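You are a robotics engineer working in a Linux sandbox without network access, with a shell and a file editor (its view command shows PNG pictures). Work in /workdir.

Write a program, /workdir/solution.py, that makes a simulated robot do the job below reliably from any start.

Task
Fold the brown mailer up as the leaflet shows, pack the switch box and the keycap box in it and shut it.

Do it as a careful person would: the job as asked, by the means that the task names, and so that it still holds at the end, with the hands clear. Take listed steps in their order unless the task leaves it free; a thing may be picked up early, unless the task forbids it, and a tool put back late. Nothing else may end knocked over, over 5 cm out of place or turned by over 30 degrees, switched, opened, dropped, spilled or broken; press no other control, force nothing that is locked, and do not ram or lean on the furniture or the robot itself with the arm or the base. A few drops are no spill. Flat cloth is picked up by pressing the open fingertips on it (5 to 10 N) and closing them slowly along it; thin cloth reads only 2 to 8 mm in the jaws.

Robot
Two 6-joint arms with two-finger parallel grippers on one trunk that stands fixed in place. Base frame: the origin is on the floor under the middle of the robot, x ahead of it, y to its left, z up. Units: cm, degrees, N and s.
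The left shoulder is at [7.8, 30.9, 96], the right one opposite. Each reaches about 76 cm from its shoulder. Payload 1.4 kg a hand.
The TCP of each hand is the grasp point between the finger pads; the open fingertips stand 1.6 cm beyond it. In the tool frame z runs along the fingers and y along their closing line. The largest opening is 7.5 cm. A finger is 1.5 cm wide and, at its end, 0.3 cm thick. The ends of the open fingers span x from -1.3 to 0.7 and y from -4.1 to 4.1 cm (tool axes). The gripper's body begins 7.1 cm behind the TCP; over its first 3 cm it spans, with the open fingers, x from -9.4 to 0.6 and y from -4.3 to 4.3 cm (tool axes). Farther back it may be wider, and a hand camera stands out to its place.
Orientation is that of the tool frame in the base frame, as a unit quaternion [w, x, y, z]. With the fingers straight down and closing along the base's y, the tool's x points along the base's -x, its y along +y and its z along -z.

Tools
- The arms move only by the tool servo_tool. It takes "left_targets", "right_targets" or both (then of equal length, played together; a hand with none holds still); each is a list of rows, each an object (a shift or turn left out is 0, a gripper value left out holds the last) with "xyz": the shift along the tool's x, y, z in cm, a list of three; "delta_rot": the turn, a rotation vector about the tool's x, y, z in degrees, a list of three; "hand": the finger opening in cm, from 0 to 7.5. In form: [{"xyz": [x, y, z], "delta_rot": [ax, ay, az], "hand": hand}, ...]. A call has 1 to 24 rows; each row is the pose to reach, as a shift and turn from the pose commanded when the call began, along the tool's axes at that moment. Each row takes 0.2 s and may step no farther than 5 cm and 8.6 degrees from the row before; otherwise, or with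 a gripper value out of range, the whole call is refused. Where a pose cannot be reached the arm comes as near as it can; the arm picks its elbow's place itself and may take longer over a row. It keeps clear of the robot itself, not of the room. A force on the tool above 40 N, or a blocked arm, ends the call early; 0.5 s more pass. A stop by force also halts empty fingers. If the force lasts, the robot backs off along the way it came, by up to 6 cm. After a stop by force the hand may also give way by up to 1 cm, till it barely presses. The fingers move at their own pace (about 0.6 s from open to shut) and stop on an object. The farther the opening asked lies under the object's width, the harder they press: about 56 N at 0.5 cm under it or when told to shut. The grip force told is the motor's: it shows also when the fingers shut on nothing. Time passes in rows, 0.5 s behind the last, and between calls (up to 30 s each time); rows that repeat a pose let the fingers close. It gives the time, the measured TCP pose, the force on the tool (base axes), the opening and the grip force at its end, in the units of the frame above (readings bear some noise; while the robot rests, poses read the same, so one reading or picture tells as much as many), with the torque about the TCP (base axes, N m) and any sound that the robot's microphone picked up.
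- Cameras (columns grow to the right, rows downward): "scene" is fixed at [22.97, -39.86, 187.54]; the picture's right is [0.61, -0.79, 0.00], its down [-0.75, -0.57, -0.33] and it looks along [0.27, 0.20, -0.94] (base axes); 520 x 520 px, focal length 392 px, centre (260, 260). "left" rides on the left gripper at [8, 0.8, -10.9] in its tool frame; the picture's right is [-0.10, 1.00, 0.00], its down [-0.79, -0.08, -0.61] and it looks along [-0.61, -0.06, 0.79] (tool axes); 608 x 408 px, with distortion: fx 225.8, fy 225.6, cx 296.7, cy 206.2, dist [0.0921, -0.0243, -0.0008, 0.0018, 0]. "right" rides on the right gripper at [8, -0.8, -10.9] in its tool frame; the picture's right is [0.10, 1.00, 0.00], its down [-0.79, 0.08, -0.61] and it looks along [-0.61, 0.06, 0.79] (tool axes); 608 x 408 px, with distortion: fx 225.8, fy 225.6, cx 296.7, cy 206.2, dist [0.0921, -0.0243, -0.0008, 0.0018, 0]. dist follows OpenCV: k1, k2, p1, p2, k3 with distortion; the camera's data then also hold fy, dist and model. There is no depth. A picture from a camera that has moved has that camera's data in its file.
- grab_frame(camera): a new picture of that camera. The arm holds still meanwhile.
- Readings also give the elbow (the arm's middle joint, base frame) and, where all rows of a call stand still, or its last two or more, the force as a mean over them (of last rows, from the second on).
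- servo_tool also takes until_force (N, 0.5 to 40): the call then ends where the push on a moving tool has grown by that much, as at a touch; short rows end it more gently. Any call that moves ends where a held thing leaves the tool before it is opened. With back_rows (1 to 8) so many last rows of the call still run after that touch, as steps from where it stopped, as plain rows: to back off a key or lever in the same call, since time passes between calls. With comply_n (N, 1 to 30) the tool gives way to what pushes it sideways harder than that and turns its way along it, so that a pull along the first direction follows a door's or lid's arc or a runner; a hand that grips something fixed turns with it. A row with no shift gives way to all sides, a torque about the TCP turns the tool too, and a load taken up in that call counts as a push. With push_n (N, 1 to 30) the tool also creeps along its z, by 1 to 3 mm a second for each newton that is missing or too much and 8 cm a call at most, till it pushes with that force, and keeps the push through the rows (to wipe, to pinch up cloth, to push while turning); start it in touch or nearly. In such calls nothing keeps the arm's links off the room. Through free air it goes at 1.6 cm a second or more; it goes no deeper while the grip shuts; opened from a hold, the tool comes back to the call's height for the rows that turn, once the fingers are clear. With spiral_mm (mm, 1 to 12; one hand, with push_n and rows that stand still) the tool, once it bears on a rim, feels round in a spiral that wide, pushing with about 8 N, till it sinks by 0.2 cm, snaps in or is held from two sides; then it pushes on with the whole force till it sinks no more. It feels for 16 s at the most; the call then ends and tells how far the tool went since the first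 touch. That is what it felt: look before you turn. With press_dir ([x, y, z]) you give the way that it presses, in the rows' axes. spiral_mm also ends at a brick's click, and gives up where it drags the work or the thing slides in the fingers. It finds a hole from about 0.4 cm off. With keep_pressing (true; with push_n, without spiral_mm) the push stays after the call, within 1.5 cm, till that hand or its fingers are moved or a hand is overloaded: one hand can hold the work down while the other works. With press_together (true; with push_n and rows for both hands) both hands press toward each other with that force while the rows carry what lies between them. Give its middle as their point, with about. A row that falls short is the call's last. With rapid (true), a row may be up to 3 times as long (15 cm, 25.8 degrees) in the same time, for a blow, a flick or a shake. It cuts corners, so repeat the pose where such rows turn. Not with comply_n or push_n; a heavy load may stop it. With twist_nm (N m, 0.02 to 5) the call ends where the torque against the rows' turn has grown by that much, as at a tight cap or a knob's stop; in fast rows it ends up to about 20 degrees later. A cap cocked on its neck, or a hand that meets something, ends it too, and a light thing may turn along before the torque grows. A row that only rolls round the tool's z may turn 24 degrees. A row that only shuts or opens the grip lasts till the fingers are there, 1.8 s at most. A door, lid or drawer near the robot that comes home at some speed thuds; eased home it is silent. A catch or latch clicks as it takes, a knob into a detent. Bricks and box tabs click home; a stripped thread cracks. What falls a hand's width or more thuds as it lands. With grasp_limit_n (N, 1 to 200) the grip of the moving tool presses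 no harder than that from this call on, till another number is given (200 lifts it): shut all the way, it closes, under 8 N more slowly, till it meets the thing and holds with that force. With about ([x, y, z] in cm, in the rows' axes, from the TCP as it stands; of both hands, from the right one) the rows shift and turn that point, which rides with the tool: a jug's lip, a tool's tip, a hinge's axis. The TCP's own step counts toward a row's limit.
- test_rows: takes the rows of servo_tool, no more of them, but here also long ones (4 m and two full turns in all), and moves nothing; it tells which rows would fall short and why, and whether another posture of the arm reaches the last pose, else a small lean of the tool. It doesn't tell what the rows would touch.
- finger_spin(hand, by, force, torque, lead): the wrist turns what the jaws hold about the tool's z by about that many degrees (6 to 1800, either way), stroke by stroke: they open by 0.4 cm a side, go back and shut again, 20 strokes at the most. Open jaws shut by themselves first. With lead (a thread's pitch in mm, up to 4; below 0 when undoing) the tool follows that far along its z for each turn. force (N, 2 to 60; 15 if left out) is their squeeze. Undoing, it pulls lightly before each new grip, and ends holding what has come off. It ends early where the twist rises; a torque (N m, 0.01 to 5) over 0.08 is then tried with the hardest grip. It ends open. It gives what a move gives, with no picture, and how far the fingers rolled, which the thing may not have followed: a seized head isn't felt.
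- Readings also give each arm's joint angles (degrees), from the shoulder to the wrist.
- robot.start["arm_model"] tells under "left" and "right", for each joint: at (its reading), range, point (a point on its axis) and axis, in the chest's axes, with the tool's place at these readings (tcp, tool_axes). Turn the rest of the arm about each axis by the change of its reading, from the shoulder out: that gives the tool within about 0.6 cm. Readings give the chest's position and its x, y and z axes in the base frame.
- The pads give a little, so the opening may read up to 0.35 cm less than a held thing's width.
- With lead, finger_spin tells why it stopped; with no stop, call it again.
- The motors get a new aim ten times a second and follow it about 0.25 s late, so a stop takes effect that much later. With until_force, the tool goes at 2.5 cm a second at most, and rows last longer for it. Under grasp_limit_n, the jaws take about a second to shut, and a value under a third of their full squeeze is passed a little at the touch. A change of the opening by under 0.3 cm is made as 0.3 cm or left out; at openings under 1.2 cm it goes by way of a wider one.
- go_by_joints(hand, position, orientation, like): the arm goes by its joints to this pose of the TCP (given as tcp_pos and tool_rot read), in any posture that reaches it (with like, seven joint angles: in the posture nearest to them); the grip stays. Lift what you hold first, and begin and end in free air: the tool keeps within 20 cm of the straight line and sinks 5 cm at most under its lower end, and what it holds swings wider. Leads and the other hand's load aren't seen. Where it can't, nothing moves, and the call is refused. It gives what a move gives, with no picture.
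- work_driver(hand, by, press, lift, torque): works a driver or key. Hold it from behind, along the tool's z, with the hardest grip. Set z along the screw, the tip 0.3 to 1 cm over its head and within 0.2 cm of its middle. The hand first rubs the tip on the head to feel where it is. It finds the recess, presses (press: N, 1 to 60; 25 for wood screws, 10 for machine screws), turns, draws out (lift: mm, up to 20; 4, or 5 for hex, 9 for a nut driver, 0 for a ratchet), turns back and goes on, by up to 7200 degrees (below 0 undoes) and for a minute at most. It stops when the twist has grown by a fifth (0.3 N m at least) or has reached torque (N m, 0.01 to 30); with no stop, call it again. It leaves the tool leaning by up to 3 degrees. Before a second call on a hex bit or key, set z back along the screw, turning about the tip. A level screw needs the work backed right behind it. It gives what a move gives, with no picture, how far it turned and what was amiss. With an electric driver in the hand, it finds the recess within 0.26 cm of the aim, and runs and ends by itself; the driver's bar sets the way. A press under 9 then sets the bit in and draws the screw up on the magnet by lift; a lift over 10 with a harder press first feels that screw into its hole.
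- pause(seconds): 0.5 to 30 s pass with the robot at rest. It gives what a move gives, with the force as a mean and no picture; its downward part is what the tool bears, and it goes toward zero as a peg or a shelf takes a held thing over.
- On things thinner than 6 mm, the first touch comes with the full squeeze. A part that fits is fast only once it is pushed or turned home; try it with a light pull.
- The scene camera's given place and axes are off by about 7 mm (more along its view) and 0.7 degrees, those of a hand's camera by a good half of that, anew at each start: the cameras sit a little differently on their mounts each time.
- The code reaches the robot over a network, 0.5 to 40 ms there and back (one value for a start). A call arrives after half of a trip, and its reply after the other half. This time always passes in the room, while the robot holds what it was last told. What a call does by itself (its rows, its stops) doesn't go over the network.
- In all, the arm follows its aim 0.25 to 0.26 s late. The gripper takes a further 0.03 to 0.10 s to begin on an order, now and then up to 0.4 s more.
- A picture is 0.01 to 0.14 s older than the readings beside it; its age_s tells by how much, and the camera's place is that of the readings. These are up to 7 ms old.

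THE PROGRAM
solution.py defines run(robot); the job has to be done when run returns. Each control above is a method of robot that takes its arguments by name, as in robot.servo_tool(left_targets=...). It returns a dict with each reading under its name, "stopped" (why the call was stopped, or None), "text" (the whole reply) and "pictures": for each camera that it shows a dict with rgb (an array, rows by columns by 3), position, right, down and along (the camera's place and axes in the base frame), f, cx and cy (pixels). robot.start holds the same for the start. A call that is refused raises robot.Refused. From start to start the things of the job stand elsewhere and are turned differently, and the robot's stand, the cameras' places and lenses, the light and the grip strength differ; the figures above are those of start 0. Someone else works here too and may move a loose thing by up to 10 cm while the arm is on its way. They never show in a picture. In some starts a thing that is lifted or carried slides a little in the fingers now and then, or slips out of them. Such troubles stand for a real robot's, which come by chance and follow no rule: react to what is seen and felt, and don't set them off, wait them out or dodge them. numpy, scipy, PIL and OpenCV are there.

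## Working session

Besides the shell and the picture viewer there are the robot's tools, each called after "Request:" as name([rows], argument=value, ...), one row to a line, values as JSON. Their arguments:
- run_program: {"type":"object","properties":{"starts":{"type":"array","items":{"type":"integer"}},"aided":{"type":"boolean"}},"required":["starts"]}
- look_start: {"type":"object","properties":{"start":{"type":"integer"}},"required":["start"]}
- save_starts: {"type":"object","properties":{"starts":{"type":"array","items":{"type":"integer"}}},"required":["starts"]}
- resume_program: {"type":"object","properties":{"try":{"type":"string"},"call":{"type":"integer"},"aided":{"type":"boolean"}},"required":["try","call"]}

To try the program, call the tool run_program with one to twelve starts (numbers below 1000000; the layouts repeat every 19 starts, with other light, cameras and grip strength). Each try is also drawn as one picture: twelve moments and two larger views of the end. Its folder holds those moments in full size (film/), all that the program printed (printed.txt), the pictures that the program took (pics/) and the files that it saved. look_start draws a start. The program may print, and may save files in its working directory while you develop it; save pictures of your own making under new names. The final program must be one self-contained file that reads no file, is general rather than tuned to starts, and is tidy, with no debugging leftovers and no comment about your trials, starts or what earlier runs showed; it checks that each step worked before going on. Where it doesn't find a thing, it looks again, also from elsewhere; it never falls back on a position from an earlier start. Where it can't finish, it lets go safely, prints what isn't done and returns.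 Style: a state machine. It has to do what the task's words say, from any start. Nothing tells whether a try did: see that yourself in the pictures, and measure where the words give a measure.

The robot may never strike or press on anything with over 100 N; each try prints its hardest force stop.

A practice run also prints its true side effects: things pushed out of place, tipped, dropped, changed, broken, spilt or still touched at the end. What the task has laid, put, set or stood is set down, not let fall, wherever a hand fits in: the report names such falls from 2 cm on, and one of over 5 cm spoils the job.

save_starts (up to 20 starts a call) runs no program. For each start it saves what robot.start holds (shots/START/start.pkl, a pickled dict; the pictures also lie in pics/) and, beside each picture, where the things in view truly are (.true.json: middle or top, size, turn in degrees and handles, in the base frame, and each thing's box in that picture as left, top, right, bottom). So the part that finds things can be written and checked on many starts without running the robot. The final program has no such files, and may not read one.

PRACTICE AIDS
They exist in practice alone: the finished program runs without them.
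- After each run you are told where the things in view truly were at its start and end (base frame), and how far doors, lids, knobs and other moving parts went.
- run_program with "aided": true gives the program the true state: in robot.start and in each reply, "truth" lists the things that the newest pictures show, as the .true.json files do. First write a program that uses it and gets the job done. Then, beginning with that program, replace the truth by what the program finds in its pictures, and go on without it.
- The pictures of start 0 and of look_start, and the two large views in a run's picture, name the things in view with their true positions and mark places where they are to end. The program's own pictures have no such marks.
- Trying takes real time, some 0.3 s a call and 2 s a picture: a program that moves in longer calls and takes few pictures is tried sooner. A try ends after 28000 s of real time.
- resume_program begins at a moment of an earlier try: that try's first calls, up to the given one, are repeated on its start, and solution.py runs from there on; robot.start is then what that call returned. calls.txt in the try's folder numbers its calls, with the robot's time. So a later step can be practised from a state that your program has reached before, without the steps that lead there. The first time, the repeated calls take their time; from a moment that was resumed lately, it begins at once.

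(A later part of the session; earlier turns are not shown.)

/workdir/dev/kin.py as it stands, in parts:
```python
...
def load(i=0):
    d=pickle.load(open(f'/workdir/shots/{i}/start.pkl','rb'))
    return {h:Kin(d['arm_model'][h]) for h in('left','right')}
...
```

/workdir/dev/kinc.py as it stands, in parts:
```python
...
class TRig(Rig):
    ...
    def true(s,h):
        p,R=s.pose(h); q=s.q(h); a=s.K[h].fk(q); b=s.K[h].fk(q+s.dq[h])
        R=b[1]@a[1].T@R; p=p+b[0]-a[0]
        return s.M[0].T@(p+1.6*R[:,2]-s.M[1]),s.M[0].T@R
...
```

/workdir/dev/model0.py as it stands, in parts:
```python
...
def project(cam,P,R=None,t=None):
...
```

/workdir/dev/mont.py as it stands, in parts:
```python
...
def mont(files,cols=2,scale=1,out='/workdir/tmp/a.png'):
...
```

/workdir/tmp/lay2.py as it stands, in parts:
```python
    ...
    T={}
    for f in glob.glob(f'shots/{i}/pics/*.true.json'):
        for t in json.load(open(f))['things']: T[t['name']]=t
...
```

```bash
cd /workdir; for f in f1 f2 f3 f8 h2 h3 h5 h6 h7 e3 e6 e7; do echo "#### $f"; cat dev/$f.py; done; cat dev/model0.py dev/hand.py dev/mock.py
```

```text
#### f1
def run(robot):
    x=X(robot,state=STATE); x.g.anchor('left'); x.box.fold['front']=85
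    carry(x,(44,-2,28),P(88,0,-3))
    x.mv(h=tilt(P(88,0,-3),14),speed=5,settle='h'); x.st('tilted','h'); x.frame()
    x.mv(w=Fl(8,out=7).shifted(8*UP,4)); x.mv(w=Fl(9,out=5),settle='w'); x.snap('w'); x.mv(w=Fl(9),speed=4); x.st('under'); x.snap('w'); log(x.spy.T.get('brown mailer tuck flap',{}).get('centre'))
    x.mv(h=P(88,0,-3),speed=4,settle='h'); x.st('lowered')
    x.mv(h=[P(88,3,-3)]*3+[P(88,3,-3).shifted(8*UP)]); x.st('let go'); x.frame(); x.g.anchor('right')
    RH=lean(0,28,0); H=vec(0,-1,.45)
    x.mv(h=[Aim(H+10*UP,RH,7),Aim(H+2.5*UP,RH,7)],settle='h'); x.mv(h=[Aim(H,RH),Aim(H,RH,None,(0,0,-12))],speed=2); x.st('holding'); x.save('b')
    for b in (20,30,45,60,75,92,60,45):
        x.ex(back=b-8); x.mv(w=Fl(b),speed=5); x.st(f'b{b}','w')
    H2=vec(0,-16.5,.45); RH2=lean(90,25,90)
    x.mv(h=[Aim(H+UP,RH),Aim(H+9*UP,RH)]); x.frame(); x.mv(h=[Aim(H2+9*UP,RH2),Aim(H2+2*UP,RH2)],settle='h'); x.mv(h=[Aim(H2,RH2),Aim(H2,RH2,None,(0,0,-12))],speed=2); x.st('holding'); x.save('c')
    for b in (70,90,110,125,140,150):
        x.ex(back=b-8); x.mv(w=Fl(b),speed=5); x.st(f'b{b}','w')
    x.snap('w','s'); x.spy.pause(seconds=12); x.st('held')
    for b in (120,100,80): x.ex(back=max(b,85)); x.mv(w=Fl(b),speed=8)
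    x.st('back'); x.mv(w=[Fl(88),back_off(Fl(88),7)]); x.st('off'); x.save('d')
#### f2
def run(robot):
    x=X(robot,state=STATE); RH=lean(0,28,0); H=vec(0,-1,.45)
    for bs in ((20,30,45),(60,),(75,),(85,95),(80,65,50)):
        x.ex(back=bs[-1]-8); x.mv(w=[Fl(b) for b in bs],speed=6); x.st(f'b{bs[-1]}','w')
    x.st('phase1','w')
    H2=vec(0,-19,.45); RH2=lean(90,30,90)
    x.mv(h=[Aim(H+UP,RH),Aim(H+9*UP,RH)]); x.frame(); x.mv(h=[Aim(H2+9*UP,RH2),Aim(H2+2*UP,RH2)],settle='h'); x.mv(h=[Aim(H2,RH2),Aim(H2,RH2,None,(0,0,-12))],speed=2); x.st('holding'); x.save('c')
    for b in (70,90,110,125,140,148):
        x.ex(back=b-8); x.mv(w=Fl(b),speed=5); x.st(f'b{b}','w')
    x.snap('w','s'); x.spy.pause(seconds=12); x.st('held')
    for b in (120,100,85): x.ex(back=max(b,85)); x.mv(w=Fl(b),speed=8)
    x.st('back'); x.mv(w=[back_off(Fl(85),7)]); x.st('off'); x.save('d'); x.snap('w','s')
#### f3
def run(robot):
    x=X(robot,state=STATE); x.ex(back=82,lid=9,front=84)
    x.mv(w=Aim((2,22,22),RL(30,10),0))
    a=x.at('h'); x.mv(h=[a.shifted(UP),a.shifted(11*UP,3)])
    grab_front(x,-4.5); x.st('pinched','h')
    carry(x,(45,0,0),P(88,0,-4.5)); x.st('carried','h'); x.frame(); x.save('e')
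    ear(x,'back'); x.frame(); ear(x,'front'); x.snap('w','h'); x.save('f')
#### f8
def run(robot):
    x=X(robot,state=STATE); x.ex(back=66,lid=8,front=88,back_ear=80,front_ear=80); x.frame(); x.side=-1
    a=Cl(3.5,1.8).shifted(-.4*V,3.5)
    x.mv(h=[back_off(a,9,3.5),back_off(a,6,3.5)],settle='h'); x.mv(h=a,speed=8); x.mv(h=[Cl(2.5).shifted(-.3*V,2.5),Cl(2.5).shifted(-.3*V,2.5,(0,0,-3))],speed=2); x.mv(h=[Cl(0,f=4)]*4); x.st('clamp')
    w=x.at('w'); x.mv(w=[w.shifted(0*UP,3)]*3+[back_off(w,8,3),Aim((-2,17,18),RL(40,20),0)]); x.st('let go'); x.g.anchor('right'); x.frame()
    ear(x,'back',152,.5); x.frame(); ear(x,'front',155,.5); x.frame(); x.save('g')
    B=x.fold('back')+.7*x.fold('lid')
    x.mv(w=[Aim((-2,17,18),RL(40,20),0),Tp(B-8,out=7)],settle='w'); x.mv(w=Tp(B-8),h=[Cl(1.6,f=6)]*5,speed=6); x.mv(w=[Tp(85),Tp(100)],speed=6); x.snap('w'); x.st('pushed back'); x.ex(back=90)
    x.mv(h=[Cl(0,f=4)]*5); x.snap('h'); x.st('clamped'); log(x.g.arms['left'].gap,x.g.reply['left_grip_force'])
    x.mv(w=[Tp(84),Tp(84,out=7),Aim((2,22,14),RL(48,10),0)],speed=10); x.st('off'); x.frame(); x.save('h')
    side_wall(x,Cl(0,f=3),8)
#### h2
def run(robot):
    x=X(robot,state=STATE); x.frame(); latch(x); x.side=1; x.frame()
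    PH=Cl(0,z=1.,f=2); x.mv(h=[PH]*5); x.st('pinched','h')
    w=x.at('w'); x.mv(w=[w.shifted(0*UP,3.5)]*3+[back_off(w,8,3.5),Aim((-2,20,16),RL(40,20),0)]); x.st('let go'); x.g.anchor('left'); x.frame(); x.save('h')
    side_wall(x,PH)
#### h3
def run(robot):
    x=X(robot,state=STATE); x.ex(lid=8,back=88,front=88); x.frame(); let_go(x,'w'); wing(x); x.save('k')
    x.mv(w=Aim((-6,14,14),RL(10,40),3.5)); x.side=-1; x.frame(); hold_wall(x); let_go(x,'w'); x.frame(); wing(x); x.save('l'); x.frame(); flap(x); x.save('m')
#### h5
def run(robot):
    x=X(robot,state=STATE); x.frame(); fresh(x,'w'); squash(x); x.save('p')
#### h6
def run(robot):
    x=X(robot,state=STATE); x.ex(wing=92); x.frame(); x.mv(w=Aim((-8,14,14),RL(10,45),3.5)); x.side=1; hold_wall(x); let_go(x,'w'); x.frame(); squash(x); x.frame(); flap(x); let_go(x,'h')
    x.mv(h=Aim((2,-22,12),lean(90,50,90),7)); fresh(x,'w'); x.frame(); x.save('q'); shut(x)
#### h7
def run(robot):
    x=X(robot,state=STATE); x.frame(); shut(x)
#### e3
def drag(x,c,yaw,F=4):
    R0,c0=x.M; y0=np.degrees(np.arctan2(R0[1,0],R0[0,0])); c=vec(*c,74)
    RS={'left':lean(-50,25,-50),'right':lean(50,25,50)}; sg={'left':1,'right':-1}
    at=lambda h,s,z,f=0:Aim(c0+s*(c-c0)+rot(UP,y0+s*(yaw-y0))@vec(2,10*sg[h],z),RS[h],0,(0,0,-f))
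    g=x.g
    g.move({h:[at(h,0,8),at(h,0,1.2)] for h in HANDS}); g.settle(HANDS)
    g.move({h:[at(h,0,.3),at(h,0,.3,F)] for h in HANDS},2)
    g.move({h:[at(h,s,.3,F) for s in (.25,.5,.75,1)] for h in HANDS},5)
    for k in range(2):
        for h in HANDS:
            a=g.arms[h]; m=a.miss(); log(h,m.round(2))
        g.move({h:Aim(g.arms[h].goal.p,RS[h],0,g.arms[h].goal.force+1.2*g.arms[h].miss()*(1,1,0)) for h in HANDS},2)
    g.move({h:[Aim(g.arms[h].pose().p,RS[h]),Aim(g.arms[h].pose().p+6*UP,RS[h])] for h in HANDS},8)
    x.snap('l'); x.frame(); x.st('dragged')
def run(robot):
    x=X(robot,DQ18)
    drag(x,(38.5,0),0); x.save('a')
    RH=lean(-75,25,-75); H=vec(-2,5,.3)
    x.mv(l=Aim(H+UP,RH,0),r=Aim((-14,-4,6),lean(0,20,90),0),settle='l')
    x.mv(l=[Aim(H,RH),Aim(H,RH,None,(0,0,-10))],speed=2)
    RR=lean(20,25,90)
    def P(th,r=5.0,d=.45):
        c,s=np.cos(np.radians(th)),np.sin(np.radians(th))
        return Aim((-5.15-r*c-d*s,-3,.15+r*s-d*c),RR,0)
    x.mv(r=[Aim((-13,-3,-1.5),RR,0),Aim((-11.3,-3,-1.5),RR)],speed=6); x.st('under'); x.snap('r')
    x.mv(r=[Aim((-10.6,-3,-.8),RR)],speed=3); x.st('t')
    for th in [10,20,30,45,60,75,90]:
        x.mv(r=P(th,4.5),speed=4); x.st(f'd{th}','r')
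        if th in (30,90): x.snap('r','l')
    x.mv(r=P(40,4.5),speed=4); x.st('back')
    for m in (100,110,120,130):
        x.mv(r=[P(t,4.5) for t in (70,90,m)],speed=4); x.st(f'd{m}','r')
        x.mv(r=[P(t,4.5) for t in (90,70,50)],speed=4); x.st(f'back','r')
    x.snap('r','l')
#### e6
def run(robot):
    x=X(robot,state=STATE)
    RH=lean(-90,28,-90); H=vec(-2.2,2,.5)
    x.mv(l=Aim(H+UP,RH,0),r=Aim((-15,-7,8),lean(45,30,90),4),settle='l')
    x.mv(l=[Aim(H,RH),Aim(H,RH,None,(0,0,-12))],speed=2)
    def Q(u,z,ln,g=3):
        R=rot((0,1,0),-ln)@lean(90,25,90); return Aim(vec(u,-2,z)+g/2*R[:,1]*np.sign(R[0,1]),R,g)
    def P(th,r=4.3,d=.2):
        c,s=np.cos(np.radians(th)),np.sin(np.radians(th))
        a=Q(-5.15-r*c-d*s,.15+r*s-d*c,np.interp(th,[0,45,90],[45,45,35]),np.interp(th,[0,45,90],[3,2,1.2])); a.force=np.clip(th/4,0,4)*vec(s,0,c); return a
    x.mv(r=[Q(-13,0,45),Q(-11.8,-1.5,45)],speed=6); x.mv(r=Q(-10,-1.3,45),speed=3); x.st('under'); x.snap('r')
    last=0
    for m in [0,6,12,20,30,45,60,75]:
        x.mv(r=[P(t) for t in list(range(last,m,10))+[m]],speed=4); x.st(f'd{m}','r'); last=m
        if m>=12:
            a=P(m); b=Aim(a.p+vec(-1.2*np.sin(np.radians(m)),0,-1.2*np.cos(np.radians(m))),a.R,5)
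            x.mv(r=[b,b,b],speed=4); x.st('back','r')
            if m==30: x.spy.pause(seconds=20); x.st('later','r')
    x.snap('r','l'); x.spy.pause(seconds=20); x.st('later'); x.save('b')
#### e7
def run(robot):
    x=X(robot,state=STATE)
    def P(th,g,r=2.2,f=0):
        c,s=np.cos(np.radians(th)),np.sin(np.radians(th))
        return Aim((-5.15-r*c,-3,.15+r*s),rot((0,1,0),th-90)@lean(90,25,90),g,(0,0,-f))
    x.mv(r=[P(t,0,f=3) for t in (75,100,120,135)],speed=4); x.st('d','r')
    for t in (30,30,30): x.spy.pause(seconds=t); x.st('held','r')
    x.mv(r=[P(95,0,f=1)],speed=4); x.mv(r=[P(95,6),P(95,6)]); x.st('back','r'); x.snap('r')
    for t in (5,5,10,10,30,30,30,30,30,30): x.spy.pause(seconds=t); x.st(f'+{t}','')
    x.mv(r=[P(85,0)]); x.save('u')
    for m in (65,45):
        x.mv(r=[P(m,0,f=0)],speed=4); x.st('unfold','r')
        x.mv(r=[P(70,0)],speed=4); x.mv(r=[P(70,6),P(70,6)]); x.st('back','r'); x.mv(r=[P(70,0)])
import numpy as np, cv2
from scipy.spatial.transform import Rotation as Rot
def project(cam,P,R=None,t=None):
    R=np.column_stack([cam['right'],cam['down'],cam['along']]) if R is None else R
    t=cam['position'] if t is None else t
    c=(P-t)@R; z=np.maximum(c[...,2],1e-3); x=c[...,0]/z; y=c[...,1]/z
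    ok=c[...,2]>1
    if 'dist' in cam:
        k1,k2,p1,p2,k3=cam['dist']; r=x*x+y*y; ok&=r<2.6; r=np.minimum(r,2.6); s=1+k1*r+k2*r*r
        x,y=x*s+2*p1*x*y+p2*(r+2*x*x),y*s+p1*(r+2*y*y)+2*p2*x*y
    return np.stack([cam['cx']+cam['f']*x,cam['cy']+cam.get('fy',cam['f'])*y],-1),ok
HALF=[(-9.9,0),(-10.2,.7),(-10.9,1),(-10.9,8.5),(-10.75,8.5),(-10.75,11),(-9.2,13.3),(-5.8,13.3),(-5.5,13),(-5.5,8.7),(-5.15,8.85),(-5.15,14.62),(-4.8,14.62),(-4.75,20.95),(4.75,20.95),(4.8,14.62),(5.15,14.62),(5.15,8.85),(5.5,8.7),(5.5,13),(5.8,13.3),(9.2,13.3),(10.75,11),(10.75,8.5),(11,8),(11.9,9.6),(13.5,11.3),(15.8,12.65),(18.3,12.65),(20.2,7.75),(20.93,7.75),(20.93,7.3),(24.5,7.2),(25.6,6.7),(26.05,5.7),(26.05,0)]
OUT=np.array(HALF+[(u,-v) for u,v in HALF[-2:0:-1]])
def samples(poly,step=.3):
    P=[];N=[]
    for a,b in zip(poly,np.roll(poly,-1,0)):
        L=np.linalg.norm(b-a); n=int(L/step)
        if L<.8: continue
        d=(b-a)/L
        for s in (np.arange(n)+.5)/n: P.append(a+s*(b-a)); N.append((-d[1],d[0]))
    return np.array(P),np.array(N)
def chroma(rgb):
    f=cv2.GaussianBlur(rgb.astype('f4'),(0,0),.7)
    return (f[...,0]-f[...,2])
def fitflat(cam,M,out=OUT,h=.2):
    R=Rot.from_matrix(np.column_stack([cam['right'],cam['down'],cam['along']])).as_matrix(); t=np.array(cam['position'])
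    P,N=samples(out); P3=np.c_[P,np.full(len(P),h)]@M[0].T+M[1]; N3=np.c_[N,np.zeros(len(P))]@M[0].T
    C=chroma(cam['rgb']); G=cam['rgb'].astype('f4').mean(2)
    for rng in [40,30,20,12,8,5,3,3]:
        x,ok=project(cam,P3,R,t); x2,_=project(cam,P3+.05*np.cross(N3,(0,0,1)),R,t); x3,_=project(cam,P3+.05*N3,R,t)
        d=x2-x; n=np.c_[-d[:,1],d[:,0]]; n/=np.linalg.norm(n,axis=1)[:,None]+1e-9; n*=np.sign(((x3-x)*n).sum(1))[:,None]
        s=np.arange(-rng-2,rng+2.1,.5); X=(x[:,None]+s[None,:,None]*n[:,None]).astype('f4')
        pr=cv2.remap(C,X[...,0],X[...,1],cv2.INTER_LINEAR,borderValue=np.nan)
        gr=np.nan_to_num(pr[:,:-4]-pr[:,4:]); k=(gr*np.exp(-.5*(s[2:-2]/rng)**2)).argmax(1); i=np.arange(len(k))
        k=np.clip(k,1,gr.shape[1]-2); a,b,c=gr[i,k-1],gr[i,k],gr[i,k+1]
        off=s[2:-2][k]+.5*np.clip(.5*(a-c)/(a-2*b+c-1e-6),-1,1); good=ok&(b>15)
        tgt=x+off[:,None]*n
        for it in range(4):
            f=lambda dd:((project(cam,P3,Rot.from_rotvec(dd[3:]).as_matrix()@R,t+dd[:3])[0]-tgt)*n).sum(1)[good]
            r=f(np.zeros(6)); J=np.column_stack([(f(e*1e-4)-r)/1e-4 for e in np.eye(6)])
            w=1/(1+(r/(rng/4))**2)**2
            dd=-np.linalg.solve(J.T@(J*w[:,None])+np.diag([1,1,1,300,300,300])*rng,J.T@(w*r))
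            R=Rot.from_rotvec(dd[3:]).as_matrix()@R; t=t+dd[:3]
    return R,t,good.sum(),np.median(np.abs(r))
import numpy as np
from scipy.spatial import cKDTree
def _grid(f,na,nb):
    a,b=np.meshgrid(np.linspace(0,1,na),np.linspace(0,1,nb)); return np.stack(f(a.ravel(),b.ravel()),-1)
H=[0,2.5,4,5.2,6.3,7,8]; XL=[-.5,-2.7,-4,-5,-7,-9.4,-9.4]; TH=[.3,.7,1.1,1.7,2.3,2.5,2.5]
def _finger():
    P=[]
    for h in np.arange(0,8.01,.4):
        xl,t=np.interp(h,H,XL),np.interp(h,H,TH)
        for x in np.linspace(xl,.6,int((.6-xl)/.5)+2):
            for y in np.linspace(0,t,int(t/.8)+2): P.append((x,y,-h))
    return np.array(P)
def _box(lo,hi,s=.7):
    G=np.stack(np.meshgrid(*[np.linspace(a,b,int((b-a)/s)+2) for a,b in zip(lo,hi)]),-1).reshape(-1,3)
    return G[((G==lo)|(G==hi)).any(1)]
def cyl(a,b,r):
    d=(b-a)/np.linalg.norm(b-a); e=np.cross(d,(.3,.5,.81)); e/=np.linalg.norm(e); f=np.cross(d,e)
    t,w=np.meshgrid(np.linspace(0,1,int(np.linalg.norm(b-a)/.9)+2),np.linspace(0,6.283,20)); t,w=t.ravel()[:,None],w.ravel()[:,None]
    return a+t*(b-a)+r*(np.cos(w)*e+np.sin(w)*f)
FING=_finger()
BODY=np.vstack([_box((-9.6,-4.6,-10.5),(.6,4.6,-8)),_box((-9.6,-1.5,-12.5),(-7.3,1.5,-10.5)),cyl(np.array([-4.45,0,-10.5]),np.array([-4.45,0,-24]),2.9)])
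def cam(s): return np.vstack([_box((-1.6,-.5+.4*s,-13.5),(7,.5+.4*s,-12.5)),_box((6.4,-1.2+.8*s,-14.2),(9.4,1.2+.8*s,-11.2))])
def handpts(name,p,R,g):
    L=np.vstack([FING+(0,g/2,0),FING*(1,-1,1)-(0,g/2,0),BODY,cam(1 if name=='left' else -1)])
    return L@R.T+p
def gap(A,B): return cKDTree(A).query(B,distance_upper_bound=12)[0].min()
import sys,pickle,os,runpy,numpy as np
sys.path.insert(0,'/workdir/dev')
from kin import *
class Refused(Exception): pass
class Mock:
    Refused=Refused
    def __init__(s,i):
        s.start=pickle.load(open(f'/workdir/shots/{i}/start.pkl','rb')); s.K=load(i); s.q={h:s.K[h].at.copy() for h in s.K}; s.g={h:7.5 for h in s.K}; import json; s.start['truth']=json.load(open(f'/workdir/shots/{i}/pics/000_scene.true.json'))['things']
    def rep(s,text=''):
        d={'stopped':None,'text':text,'pictures':{},'time_s':0}
        for h in s.K:
            p,R,_,_=s.K[h].fk(s.q[h]); q=Rot.from_matrix(R).as_quat()
            d.update({h+'_tcp_pos':list(p),h+'_tool_rot':[q[3],*q[:3]],h+'_joint angles':list(np.insert(s.q[h],2,0)),h+'_ft_force':[0,0,0],h+'_torque':[0,0,0],h+'_finger_gap':s.g[h],h+'_grip_force':0})
        return d
    def servo_tool(s,**k):
        text=''
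        for h in s.K:
            rows=k.get(h+'_targets')
            if not rows: continue
            assert len(rows)<=24
            p,R,_,_=s.K[h].fk(s.q[h])
            for r in rows:
                q,e=s.K[h].ik(p+R@r['xyz'],R@Rot.from_rotvec(np.radians(r['delta_rot'])).as_matrix(),s.q[h]); s.q[h]=q; s.g[h]=r.get('hand',s.g[h])
                if e>.3: text=f'{h} hand out of reach {q.round(0)}'; break
        return s.rep(text)
    def go_by_joints(s,**k): return s.rep()
    def pause(s,**k): return s.rep()
    def test_rows(s,**k): return s.rep('every row is in reach')
    def grab_frame(s,camera): return {'pictures':{camera:s.start['pictures'][camera]},'text':'taken'}
os.makedirs('/workdir/tmp/mock',exist_ok=True); os.chdir('/workdir/tmp/mock')
G={'__name__':'sol'}; exec(compile(open('/workdir/solution.py').read(),'solution.py','exec'),G)
from hand import *
now={}; worst=[99,99]; cmd=G['Arm'].command; send=G['Rig'].send; grip={}
def command(a,aim):
    r=cmd(a,aim)
    if aim.grip is not None: grip[a.name]=aim.grip
    p,R,_=a.fk(a.q_goal+a.offset); now[a.name]=P=handpts(a.name,p,R,grip.get(a.name,a.gap))
    if len(now)==2: worst[0]=min(worst[0],gap(now['left'][::2],now['right'][::2]))
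    worst[1]=min(worst[1],P[2*len(FING):,2].min()-74); return r
def send2(g,rows,o):
    send(g,rows,o)
    if worst[0]<1.5 or worst[1]<1.5: G['log']('CLOSE call',g.robot.n,np.round(worst,1))
    worst[:]=99,99
G['Arm'].command=command; G['Rig'].send=send2
m=Mock(int(sys.argv[1]))
if 'STATE' in G:
    st=pickle.loads(G['STATE'])
    for h,d in st['arms'].items():
        m.q[h]=m.K[h].ik(*d['sent'],np.degrees(d['q']))[0]; m.g[h]=d['gap']
    for t in m.start['truth']:
        if t['name']=='brown mailer': t['centre']=list(st['M'][1]); t['yaw']=np.degrees(np.arctan2(st['M'][0][1,0],st['M'][0][0,0]))-90
G['run'](m)
```

View /workdir/start0/pics/000_scene.png

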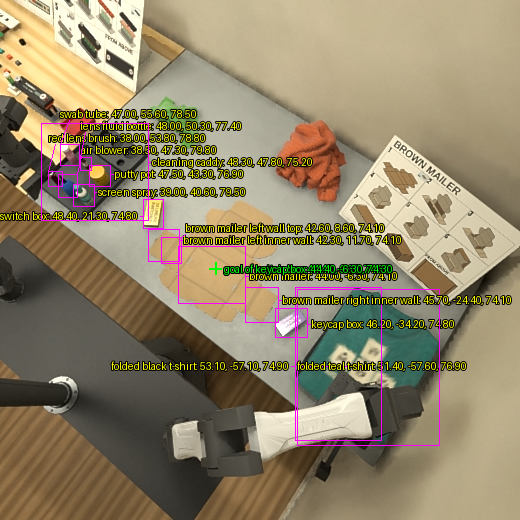

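```bash
cd /workdir; ls runs | tr '\n' ' '; ls runs/051_start18; cat runs/051_start18/log.txt | cut -c1-200 | tail -40; python3 - <<'E'
import json
for i in (18,):
    t=json.load(open(f'shots/{i}/pics/000_scene.true.json'))
    print(t.keys())
    for x in t['things']: 
        if 'mailer ' not in x['name']: print(x)
E
```

```text
002_start18 003_start18 004_start18 005_start18 006_start18 007_start18 008_start18 009_start18 010_start18 011_start18 012_start18 013_start18 014_start18 015_start18 016_start18 017_start18 018_start18 019_start18 020_start18 021_start18 022_start18 023_start18 024_start18 025_start18 026_start14 026_start18 026_start6 027_start18 028_start18 029_start18 030_start18 031_start18 032_start18 033_start18 034_start18 035_start18 036_start18 037_start18 038_start18 039_start18 040_start18 041_start18 042_start18 043_start18 044_start18 045_start18 046_start18 047_start18 048_start18 049_start18 050_start18 051_start18 052_start18 053_start18 calls.txt
film
film.png
log.txt
pics
printed.txt
q.st
r.st
solution.py
holding #336 h:[-2.1,-8.5,4.1] e[0.1,0.0,-0.1] F[-3,-2,4] M46.8,-0.9,0.1 -6 B=89 be+=89 be-=89 F=90 fe+=89 fe-=89 i+=97 i-=101 L=5 o+=90 o-=90 t+=83 t-=80 w+=55 w-=92
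beside #342 w:[4.0,13.1,11.5] e[0.0,0.1,-0.1] F[-8,-3,0] M46.8,-0.9,0.1 -6
v9.5 #345 w:[4.0,9.4,11.8] e[0.0,-0.1,0.1] F[3,2,0] h:[-2.0,-8.5,4.1] e[0.2,0.0,-0.1] F[-2,-1,4] M46.8,-0.9,0.2 -6 w+=65
v8 #348 w:[3.5,7.2,12.0] e[-0.5,-0.8,0.4] F[-10,-1,-1] h:[-2.0,-8.5,4.1] e[0.2,0.0,-0.1] F[-4,-2,4] M46.9,-1.0,0.2 -6 t1 w+=110
v6.5 #351 w:[3.8,6.2,11.7] e[-0.3,-0.3,0.1] F[7,3,-2] h:[-2.0,-8.5,4.1] e[0.2,-0.0,-0.1] F[-1,-1,4] M46.9,-1.0,0.3 -6 t1 w+=122
v5 #354 w:[4.1,5.3,11.4] e[0.0,0.3,-0.2] F[5,2,0] h:[-2.0,-8.5,4.1] e[0.2,-0.0,-0.1] F[-2,-2,4] M46.9,-1.0,0.3 -6 t1 w+=136
squashed #357 w:[5.2,4.9,11.6] e[-0.3,0.4,-0.0] F[-8,1,0] h:[-1.9,-8.6,4.1] e[0.3,-0.1,-0.1] F[-1,-2,4] M46.9,-1.1,0.3 -6 t1 L=-0 w+=172
0.56
off #361 w:[2.3,12.8,11.4] e[-0.2,-0.2,-0.3] F[-10,-4,1] M46.9,-1.1,0.1 -6 L=5 w+=94
later #363 w:[2.3,12.8,11.4] e[-0.2,-0.2,-0.3] F[-10,-4,1] M47.0,-1.1,0.1 -6 B=89 be+=89 be-=89 F=89 fe+=89 fe-=90 i+=97 i-=101 L=5 o+=90 o-=90 t+=82 t-=79 w+=94 w-=92
flap pinched #367 w:[4.2,4.5,18.4] e[-0.1,-0.1,0.2] F[5,1,1] M47.0,-1.1,0.2 -6
T30 #369 w:[4.6,4.6,18.3] e[-0.7,-0.0,0.3] F[4,0,0] M47.0,-1.1,0.1 -6 T=19 L=2
T60 #371 w:[5.6,4.8,17.5] e[-0.1,0.2,0.2] F[1,1,2] M47.1,-1.1,0.2 -6 B=87 T=55 L=-8
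T90 #373 w:[5.3,4.8,16.1] e[0.2,0.2,-0.1] F[-1,0,5] M47.2,-1.2,0.2 -6 T=88 L=-10
T100 #375 w:[5.2,4.8,15.7] e[0.1,0.2,-0.1] F[-6,1,3] M47.2,-1.2,0.2 -6 T=98
off #377 w:[1.5,11.8,19.7] e[0.4,-0.2,0.4] F[3,-2,-2] M47.2,-1.2,0.1 -6 B=89 T=49 L=-0
SAVED q call 381 M47.2,-1.2,0.1 -6 B=89 be+=89 be-=89 T=49 F=90 fe+=89 fe-=89 i+=97 i-=101 o+=90 o-=90 t+=82 t-=78 w+=94 w-=92
above #385 w:[7.1,2.1,22.4] e[0.6,0.1,1.9] F[5,-2,0] M47.2,-1.2,0.1 -6
L20 T48 g7.39 #388 w:[2.5,2.1,17.2] e[0.4,0.1,0.3] F[8,0,3] M47.2,-1.2,0.2 -6 t1 B=91 T=66 L=10
L35 T53 g7.1 #391 w:[-0.3,2.1,14.7] e[0.4,0.1,0.6] F[1,2,2] M47.1,-1.2,0.5 -6 t4 T=79 L=19
L45 T60 g6.8 #394 w:[-1.8,2.3,11.0] e[0.3,0.3,-0.6] F[1,0,2] M44.4,-1.1,0.1 -2 T=48 L=7
L46 T75 g6.4 #397 w:[-2.0,2.2,10.4] e[0.1,0.2,-0.4] F[7,-1,0] M44.0,-1.2,0.1 -2
L46 T90 g5.71 #400 w:[-1.9,2.3,10.0] e[-0.1,0.3,-0.3] F[6,-1,0] M43.5,-1.7,0.1 3 T=47
L48 T108 g4.82 #403 w:[-1.8,2.1,9.9] e[-0.3,0.1,0.2] F[5,-1,2] M44.1,-2.2,0.1 9 L=12 w+=88
L57 T108 g4.85 #406 w:[-1.8,1.7,9.7] e[0.1,-0.3,1.0] F[2,-1,5] M44.2,-2.2,0.1 9 T=53 L=18 w+=85
L65 T106 g4.88 #409 w:[-1.9,1.3,9.4] e[0.4,-0.7,1.8] F[1,0,8] M44.5,-2.4,0.1 10 T=58 L=24 w+=81
SAVED r call 409 M44.5,-2.4,0.1 10 B=91 be+=89 be-=89 T=58 F=90 fe+=89 fe-=90 i+=97 i-=101 L=24 o+=90 o-=90 t+=82 t-=78 w+=81 w-=92
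L70 #411 w:[-2.4,1.7,8.3] e[0.7,-0.3,1.2] F[-6,1,8] M44.6,-2.6,0.1 10 T=66 i+=95 L=22 t+=84 w+=76
L78 #413 w:[-3.0,2.4,7.3] e[1.1,0.4,0.6] F[-6,4,8] M44.6,-3.0,0.1 10 T=69 L=15
L90 #415 w:[-2.0,3.1,7.5] e[2.5,1.1,1.3] F[-6,5,14] M44.7,-3.0,1.0 10 t9 T=71
off #417 w:[-4.4,2.5,14.4] e[0.1,0.5,0.2] F[-1,1,-3] M42.9,-3.2,0.1 16 T=49 L=9
later #420 w:[-4.4,2.5,14.4] e[0.1,0.5,0.2] F[-1,1,-3] M42.9,-3.2,0.1 16 B=91 be+=89 be-=89 T=49 F=90 fe+=89 fe-=90 i+=95 i-=101 L=9 o+=90 o-=90 t+=84 t-=78 w+=76 w-=92
dict_keys(['time_s', 'things'])
{'name': 'brown mailer', 'centre': [46.7, -5.1, 74.1], 'size': [17.6, 10.3, 0.3], 'yaw': -65.0, 'tilt': 0, 'foot_top_z': [74.0, 74.3], 'box': [212, 290, 276, 372]}
{'name': 'switch box', 'centre': [43.2, 23.0, 74.8], 'size': [9.0, 4.6, 1.7], 'yaw': 169.0, 'tilt': 0, 'foot_top_z': [74.0, 75.7], 'box': [174, 444, 235, 481]}
{'name': 'keycap box', 'centre': [44.4, -28.8, 74.8], 'size': [8.5, 4.0, 1.7], 'yaw': -149.0, 'tilt': 0, 'foot_top_z': [74.0, 75.7], 'box': [268, 230, 312, 255]}
{'name': 'screen spray', 'centre': [44.0, 45.6, 79.5], 'size': [3.0, 3.0, 10.2], 'yaw': -90.0, 'tilt': 0, 'foot_top_z': [74.4, 84.6]}
{'name': 'air blower', 'centre': [43.5, 52.3, 79.8], 'size': [4.0, 4.0, 10.8], 'yaw': -90.0, 'tilt': 0, 'foot_top_z': [74.4, 85.2]}
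{'name': 'red lens brush', 'centre': [43.0, 58.8, 78.8], 'size': [2.0, 2.0, 8.9], 'yaw': -90.0, 'tilt': 0, 'foot_top_z': [74.4, 83.3]}
{'name': 'putty pot', 'centre': [52.5, 48.3, 76.9], 'size': [5.0, 5.0, 5.0], 'yaw': -90.0, 'tilt': 0, 'foot_top_z': [74.4, 79.4]}
{'name': 'folded teal t-shirt', 'centre': [56.4, -52.6, 76.9], 'size': [28.6, 37.2, 2.0], 'yaw': -89.0, 'tilt': 0, 'foot_top_z': [76.0, 77.9], 'box': [188, 112, 353, 208]}
{'name': 'lens fluid bottle', 'centre': [53.0, 55.3, 77.4], 'size': [1.6, 1.6, 6.1], 'yaw': -90.0, 'tilt': 0, 'foot_top_z': [74.4, 80.5]}
{'name': 'folded black t-shirt', 'centre': [58.1, -52.1, 74.9], 'size': [28.6, 37.2, 2.0], 'yaw': -91.0, 'tilt': 0, 'foot_top_z': [73.6, 76.2], 'box': [186, 134, 351, 217]}
{'name': 'cleaning caddy', 'centre': [53.3, 52.8, 75.2], 'size': [20.6, 30.6, 2.4], 'yaw': -90.0, 'tilt': 0, 'foot_top_z': [74.0, 76.4]}
```

```bash
cd /workdir; cat dev/mont.py; for r in 032 033 041 045; do ls runs/${r}_start18/pics/*.png | wc -l; done; ls runs/033_start18/pics/*.png runs/041_start18/pics/*.png | xargs -n1 basename | tr '\n' ' '; python3 dev/mont.py 3 1 $(ls runs/033_start18/pics/*.png | grep -v 000_ | tail -3) $(ls runs/041_start18/pics/*.png | grep -v 000_ | sed -n '5p;6p;7p') $(ls runs/053_start18/pics/*.png | grep -v 000_ | sed -n '1p;8p;15p'); nproc; free -g
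```

```text
import sys,cv2,numpy as np
def mont(files,cols=2,scale=1,out='/workdir/tmp/a.png'):
    ims=[cv2.imread(f) if isinstance(f,str) else f for f in files]
    ims=[cv2.resize(i,None,fx=scale,fy=scale,interpolation=cv2.INTER_CUBIC if scale>1 else cv2.INTER_AREA) for i in ims]
    for i,f in zip(ims,files):
        if isinstance(f,str): cv2.putText(i,f.split('/')[-1][:-4],(4,14),0,.5,(0,255,255),1)
    h=max(i.shape[0] for i in ims); w=max(i.shape[1] for i in ims); R=-(-len(ims)//cols)
    W=np.zeros((h*R,w*cols,3),'u1')
    for k,i in enumerate(ims): W[h*(k//cols):h*(k//cols)+i.shape[0],w*(k%cols):w*(k%cols)+i.shape[1]]=i
    cv2.imwrite(out,W)
if __name__=='__main__': mont(sys.argv[3:],int(sys.argv[1]),float(sys.argv[2]))
4
6
15
10
180_left.png 181_right.png 195_left.png 196_right.png 200_left.png 201_right.png 204_right.png 218_right.png 219_left.png 231_right.png 232_left.png 240_right.png 242_left.png 251_right.png 257_left.png 259_left.png 261_left.png 263_left.png 265_left.png 267_left.png 269_left.png 2
               total        used        free      shared  buff/cache   available
Mem:               3           0           3           0           0           3
Swap:              0           0           0
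```

View /workdir/tmp/a.png

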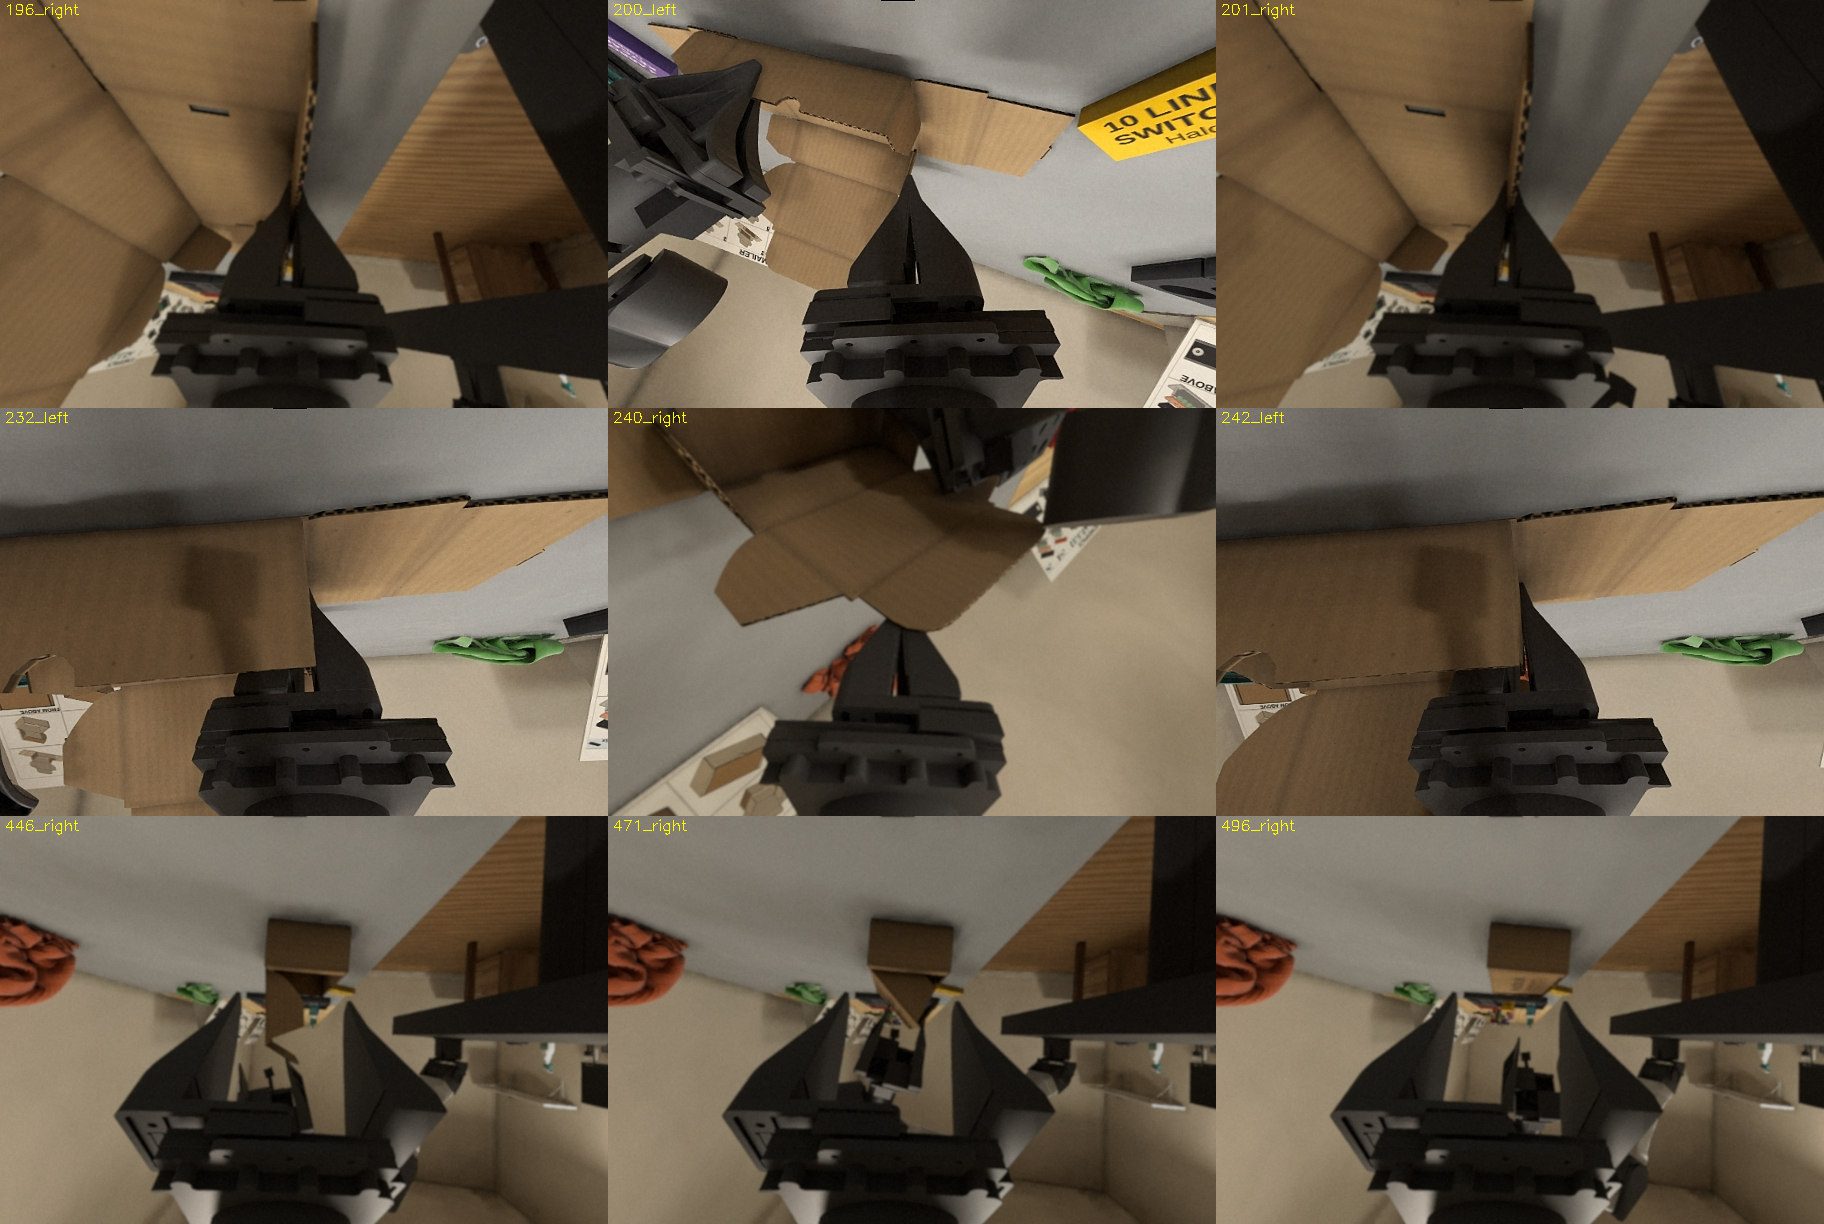

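```bash
cd /workdir; cat > tmp/lay.py <<'E'
import json,glob,pickle,numpy as np,cv2,sys
sys.path.insert(0,'dev')
from model0 import *
ims=[]
for i in range(19):
    T={}
    for f in glob.glob(f'shots/{i}/pics/*.true.json'):
        for t in json.load(open(f))['things']: T[t['name']]=t
    s=pickle.load(open(f'shots/{i}/start.pkl','rb'))
    g=lambda n:(f"{T[n]['centre'][0]:.0f},{T[n]['centre'][1]:.0f},{T[n]['yaw']:.0f}" if n in T else '-')
    m=T['brown mailer']
    print(i,f"M {m['centre'][0]:.0f},{m['centre'][1]:.0f},{m['yaw']+90:.0f}",'| S',g('switch box'),'| K',g('keycap box'),'| cad',g('cleaning caddy'),'| shirt',g('folded black t-shirt'),'| L',np.round(s['left_tcp_pos']),np.round(s['right_tcp_pos']))
    X,Y=np.meshgrid(np.arange(95,10,-1/3),np.arange(60,-60,-1/3),indexing='ij')
    c=s['pictures']['scene']; uv,ok=project(c,np.stack([X,Y,0*X+74],-1))
    im=cv2.remap(np.ascontiguousarray(c['rgb'][...,::-1]),uv[...,0].astype('f4'),uv[...,1].astype('f4'),cv2.INTER_LINEAR)
    for x in (20,30,40,50,60,70): cv2.line(im,(170,(95-x)*3),(190,(95-x)*3),(0,0,255),1)
    cv2.putText(im,str(i),(4,20),0,.7,(0,255,255),2); ims.append(im)
from mont import mont
mont(ims,5,1)
E
python3 tmp/lay.py
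```

```text
0 M 44,-6,5 | S 48,21,-147 | K 46,-34,161 | cad 48,48,-90 | shirt 53,-57,-91 | L [28. 43. 95.] [ 29. -56.  95.]
1 M 42,15,26 | S 42,42,-6 | K 43,-14,79 | cad - | shirt 53,-37,-91 | L [36. 34. 95.] [ 31. -39.  95.]
2 M 48,6,28 | S 38,38,-55 | K 45,-16,8 | cad 48,68,-90 | shirt 53,-37,-91 | L [28. 57. 95.] [ 29. -43.  95.]
3 M 41,-10,23 | S 32,27,64 | K 37,-29,11 | cad - | shirt - | L [27.  5. 95.] [ 34. -20.  95.]
4 M 44,-3,-4 | S 50,26,-172 | K 44,-29,38 | cad - | shirt - | L [27. 45. 99.] [ 35. -18.  95.]
5 M 49,-16,14 | S 40,18,-26 | K 38,-35,-22 | cad - | shirt 53,-57,-91 | L [27.  2. 98.] [ 21. -51.  98.]
6 M 44,8,-52 | S 39,28,11 | K 40,-26,-6 | cad - | shirt - | L [30. 55. 95.] [ 31. -12.  95.]
7 M 45,9,-15 | S 39,36,1 | K 37,-21,3 | cad - | shirt - | L [ 31.  25. 103.] [27. -3. 95.]
8 M 48,-3,14 | S 53,27,153 | K 52,-29,-35 | cad - | shirt - | L [27. 45. 99.] [ 37. -22.  95.]
9 M 47,18,-75 | S 40,37,-78 | K 40,-12,-126 | cad - | shirt - | L [33. 31. 95.] [27. -2. 95.]
10 M 49,0,41 | S 45,25,-26 | K 45,-25,-111 | cad - | shirt - | L [ 26.  46. 101.] [ 36. -16.  95.]
11 M 46,-0,-27 | S 51,26,136 | K 49,-31,-7 | cad - | shirt - | L [ 27.  46. 102.] [ 31. -12.  99.]
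12 M 48,7,-22 | S 53,37,-90 | K 53,-15,132 | cad 53,63,-90 | shirt 58,-42,-91 | L [29. 57. 95.] [ 29. -43.  97.]
13 M 46,-8,-26 | S 49,27,-63 | K 48,-30,25 | cad - | shirt 58,-52,-91 | L [ 26.   8. 101.] [ 30. -56.  95.]
14 M 36,0,13 | S 42,24,-14 | K 36,-26,-23 | cad - | shirt - | L [36. 17. 95.] [ 32. -11.  95.]
15 M 46,4,86 | S 42,38,-115 | K 40,-20,4 | cad - | shirt 53,-42,-91 | L [30. 16. 98.] [ 28. -43. 100.]
16 M 45,-4,0 | S 34,26,19 | K 32,-25,150 | cad - | shirt - | L [32.  8. 95.] [ 31. -13.  95.]
17 M 49,3,27 | S 38,32,-99 | K 44,-21,31 | cad - | shirt - | L [34. 21. 95.] [ 31. -12.  99.]
18 M 47,-5,25 | S 43,23,169 | K 44,-29,-149 | cad 53,53,-90 | shirt 58,-52,-91 | L [28. 45. 95.] [ 31. -55.  95.]
```

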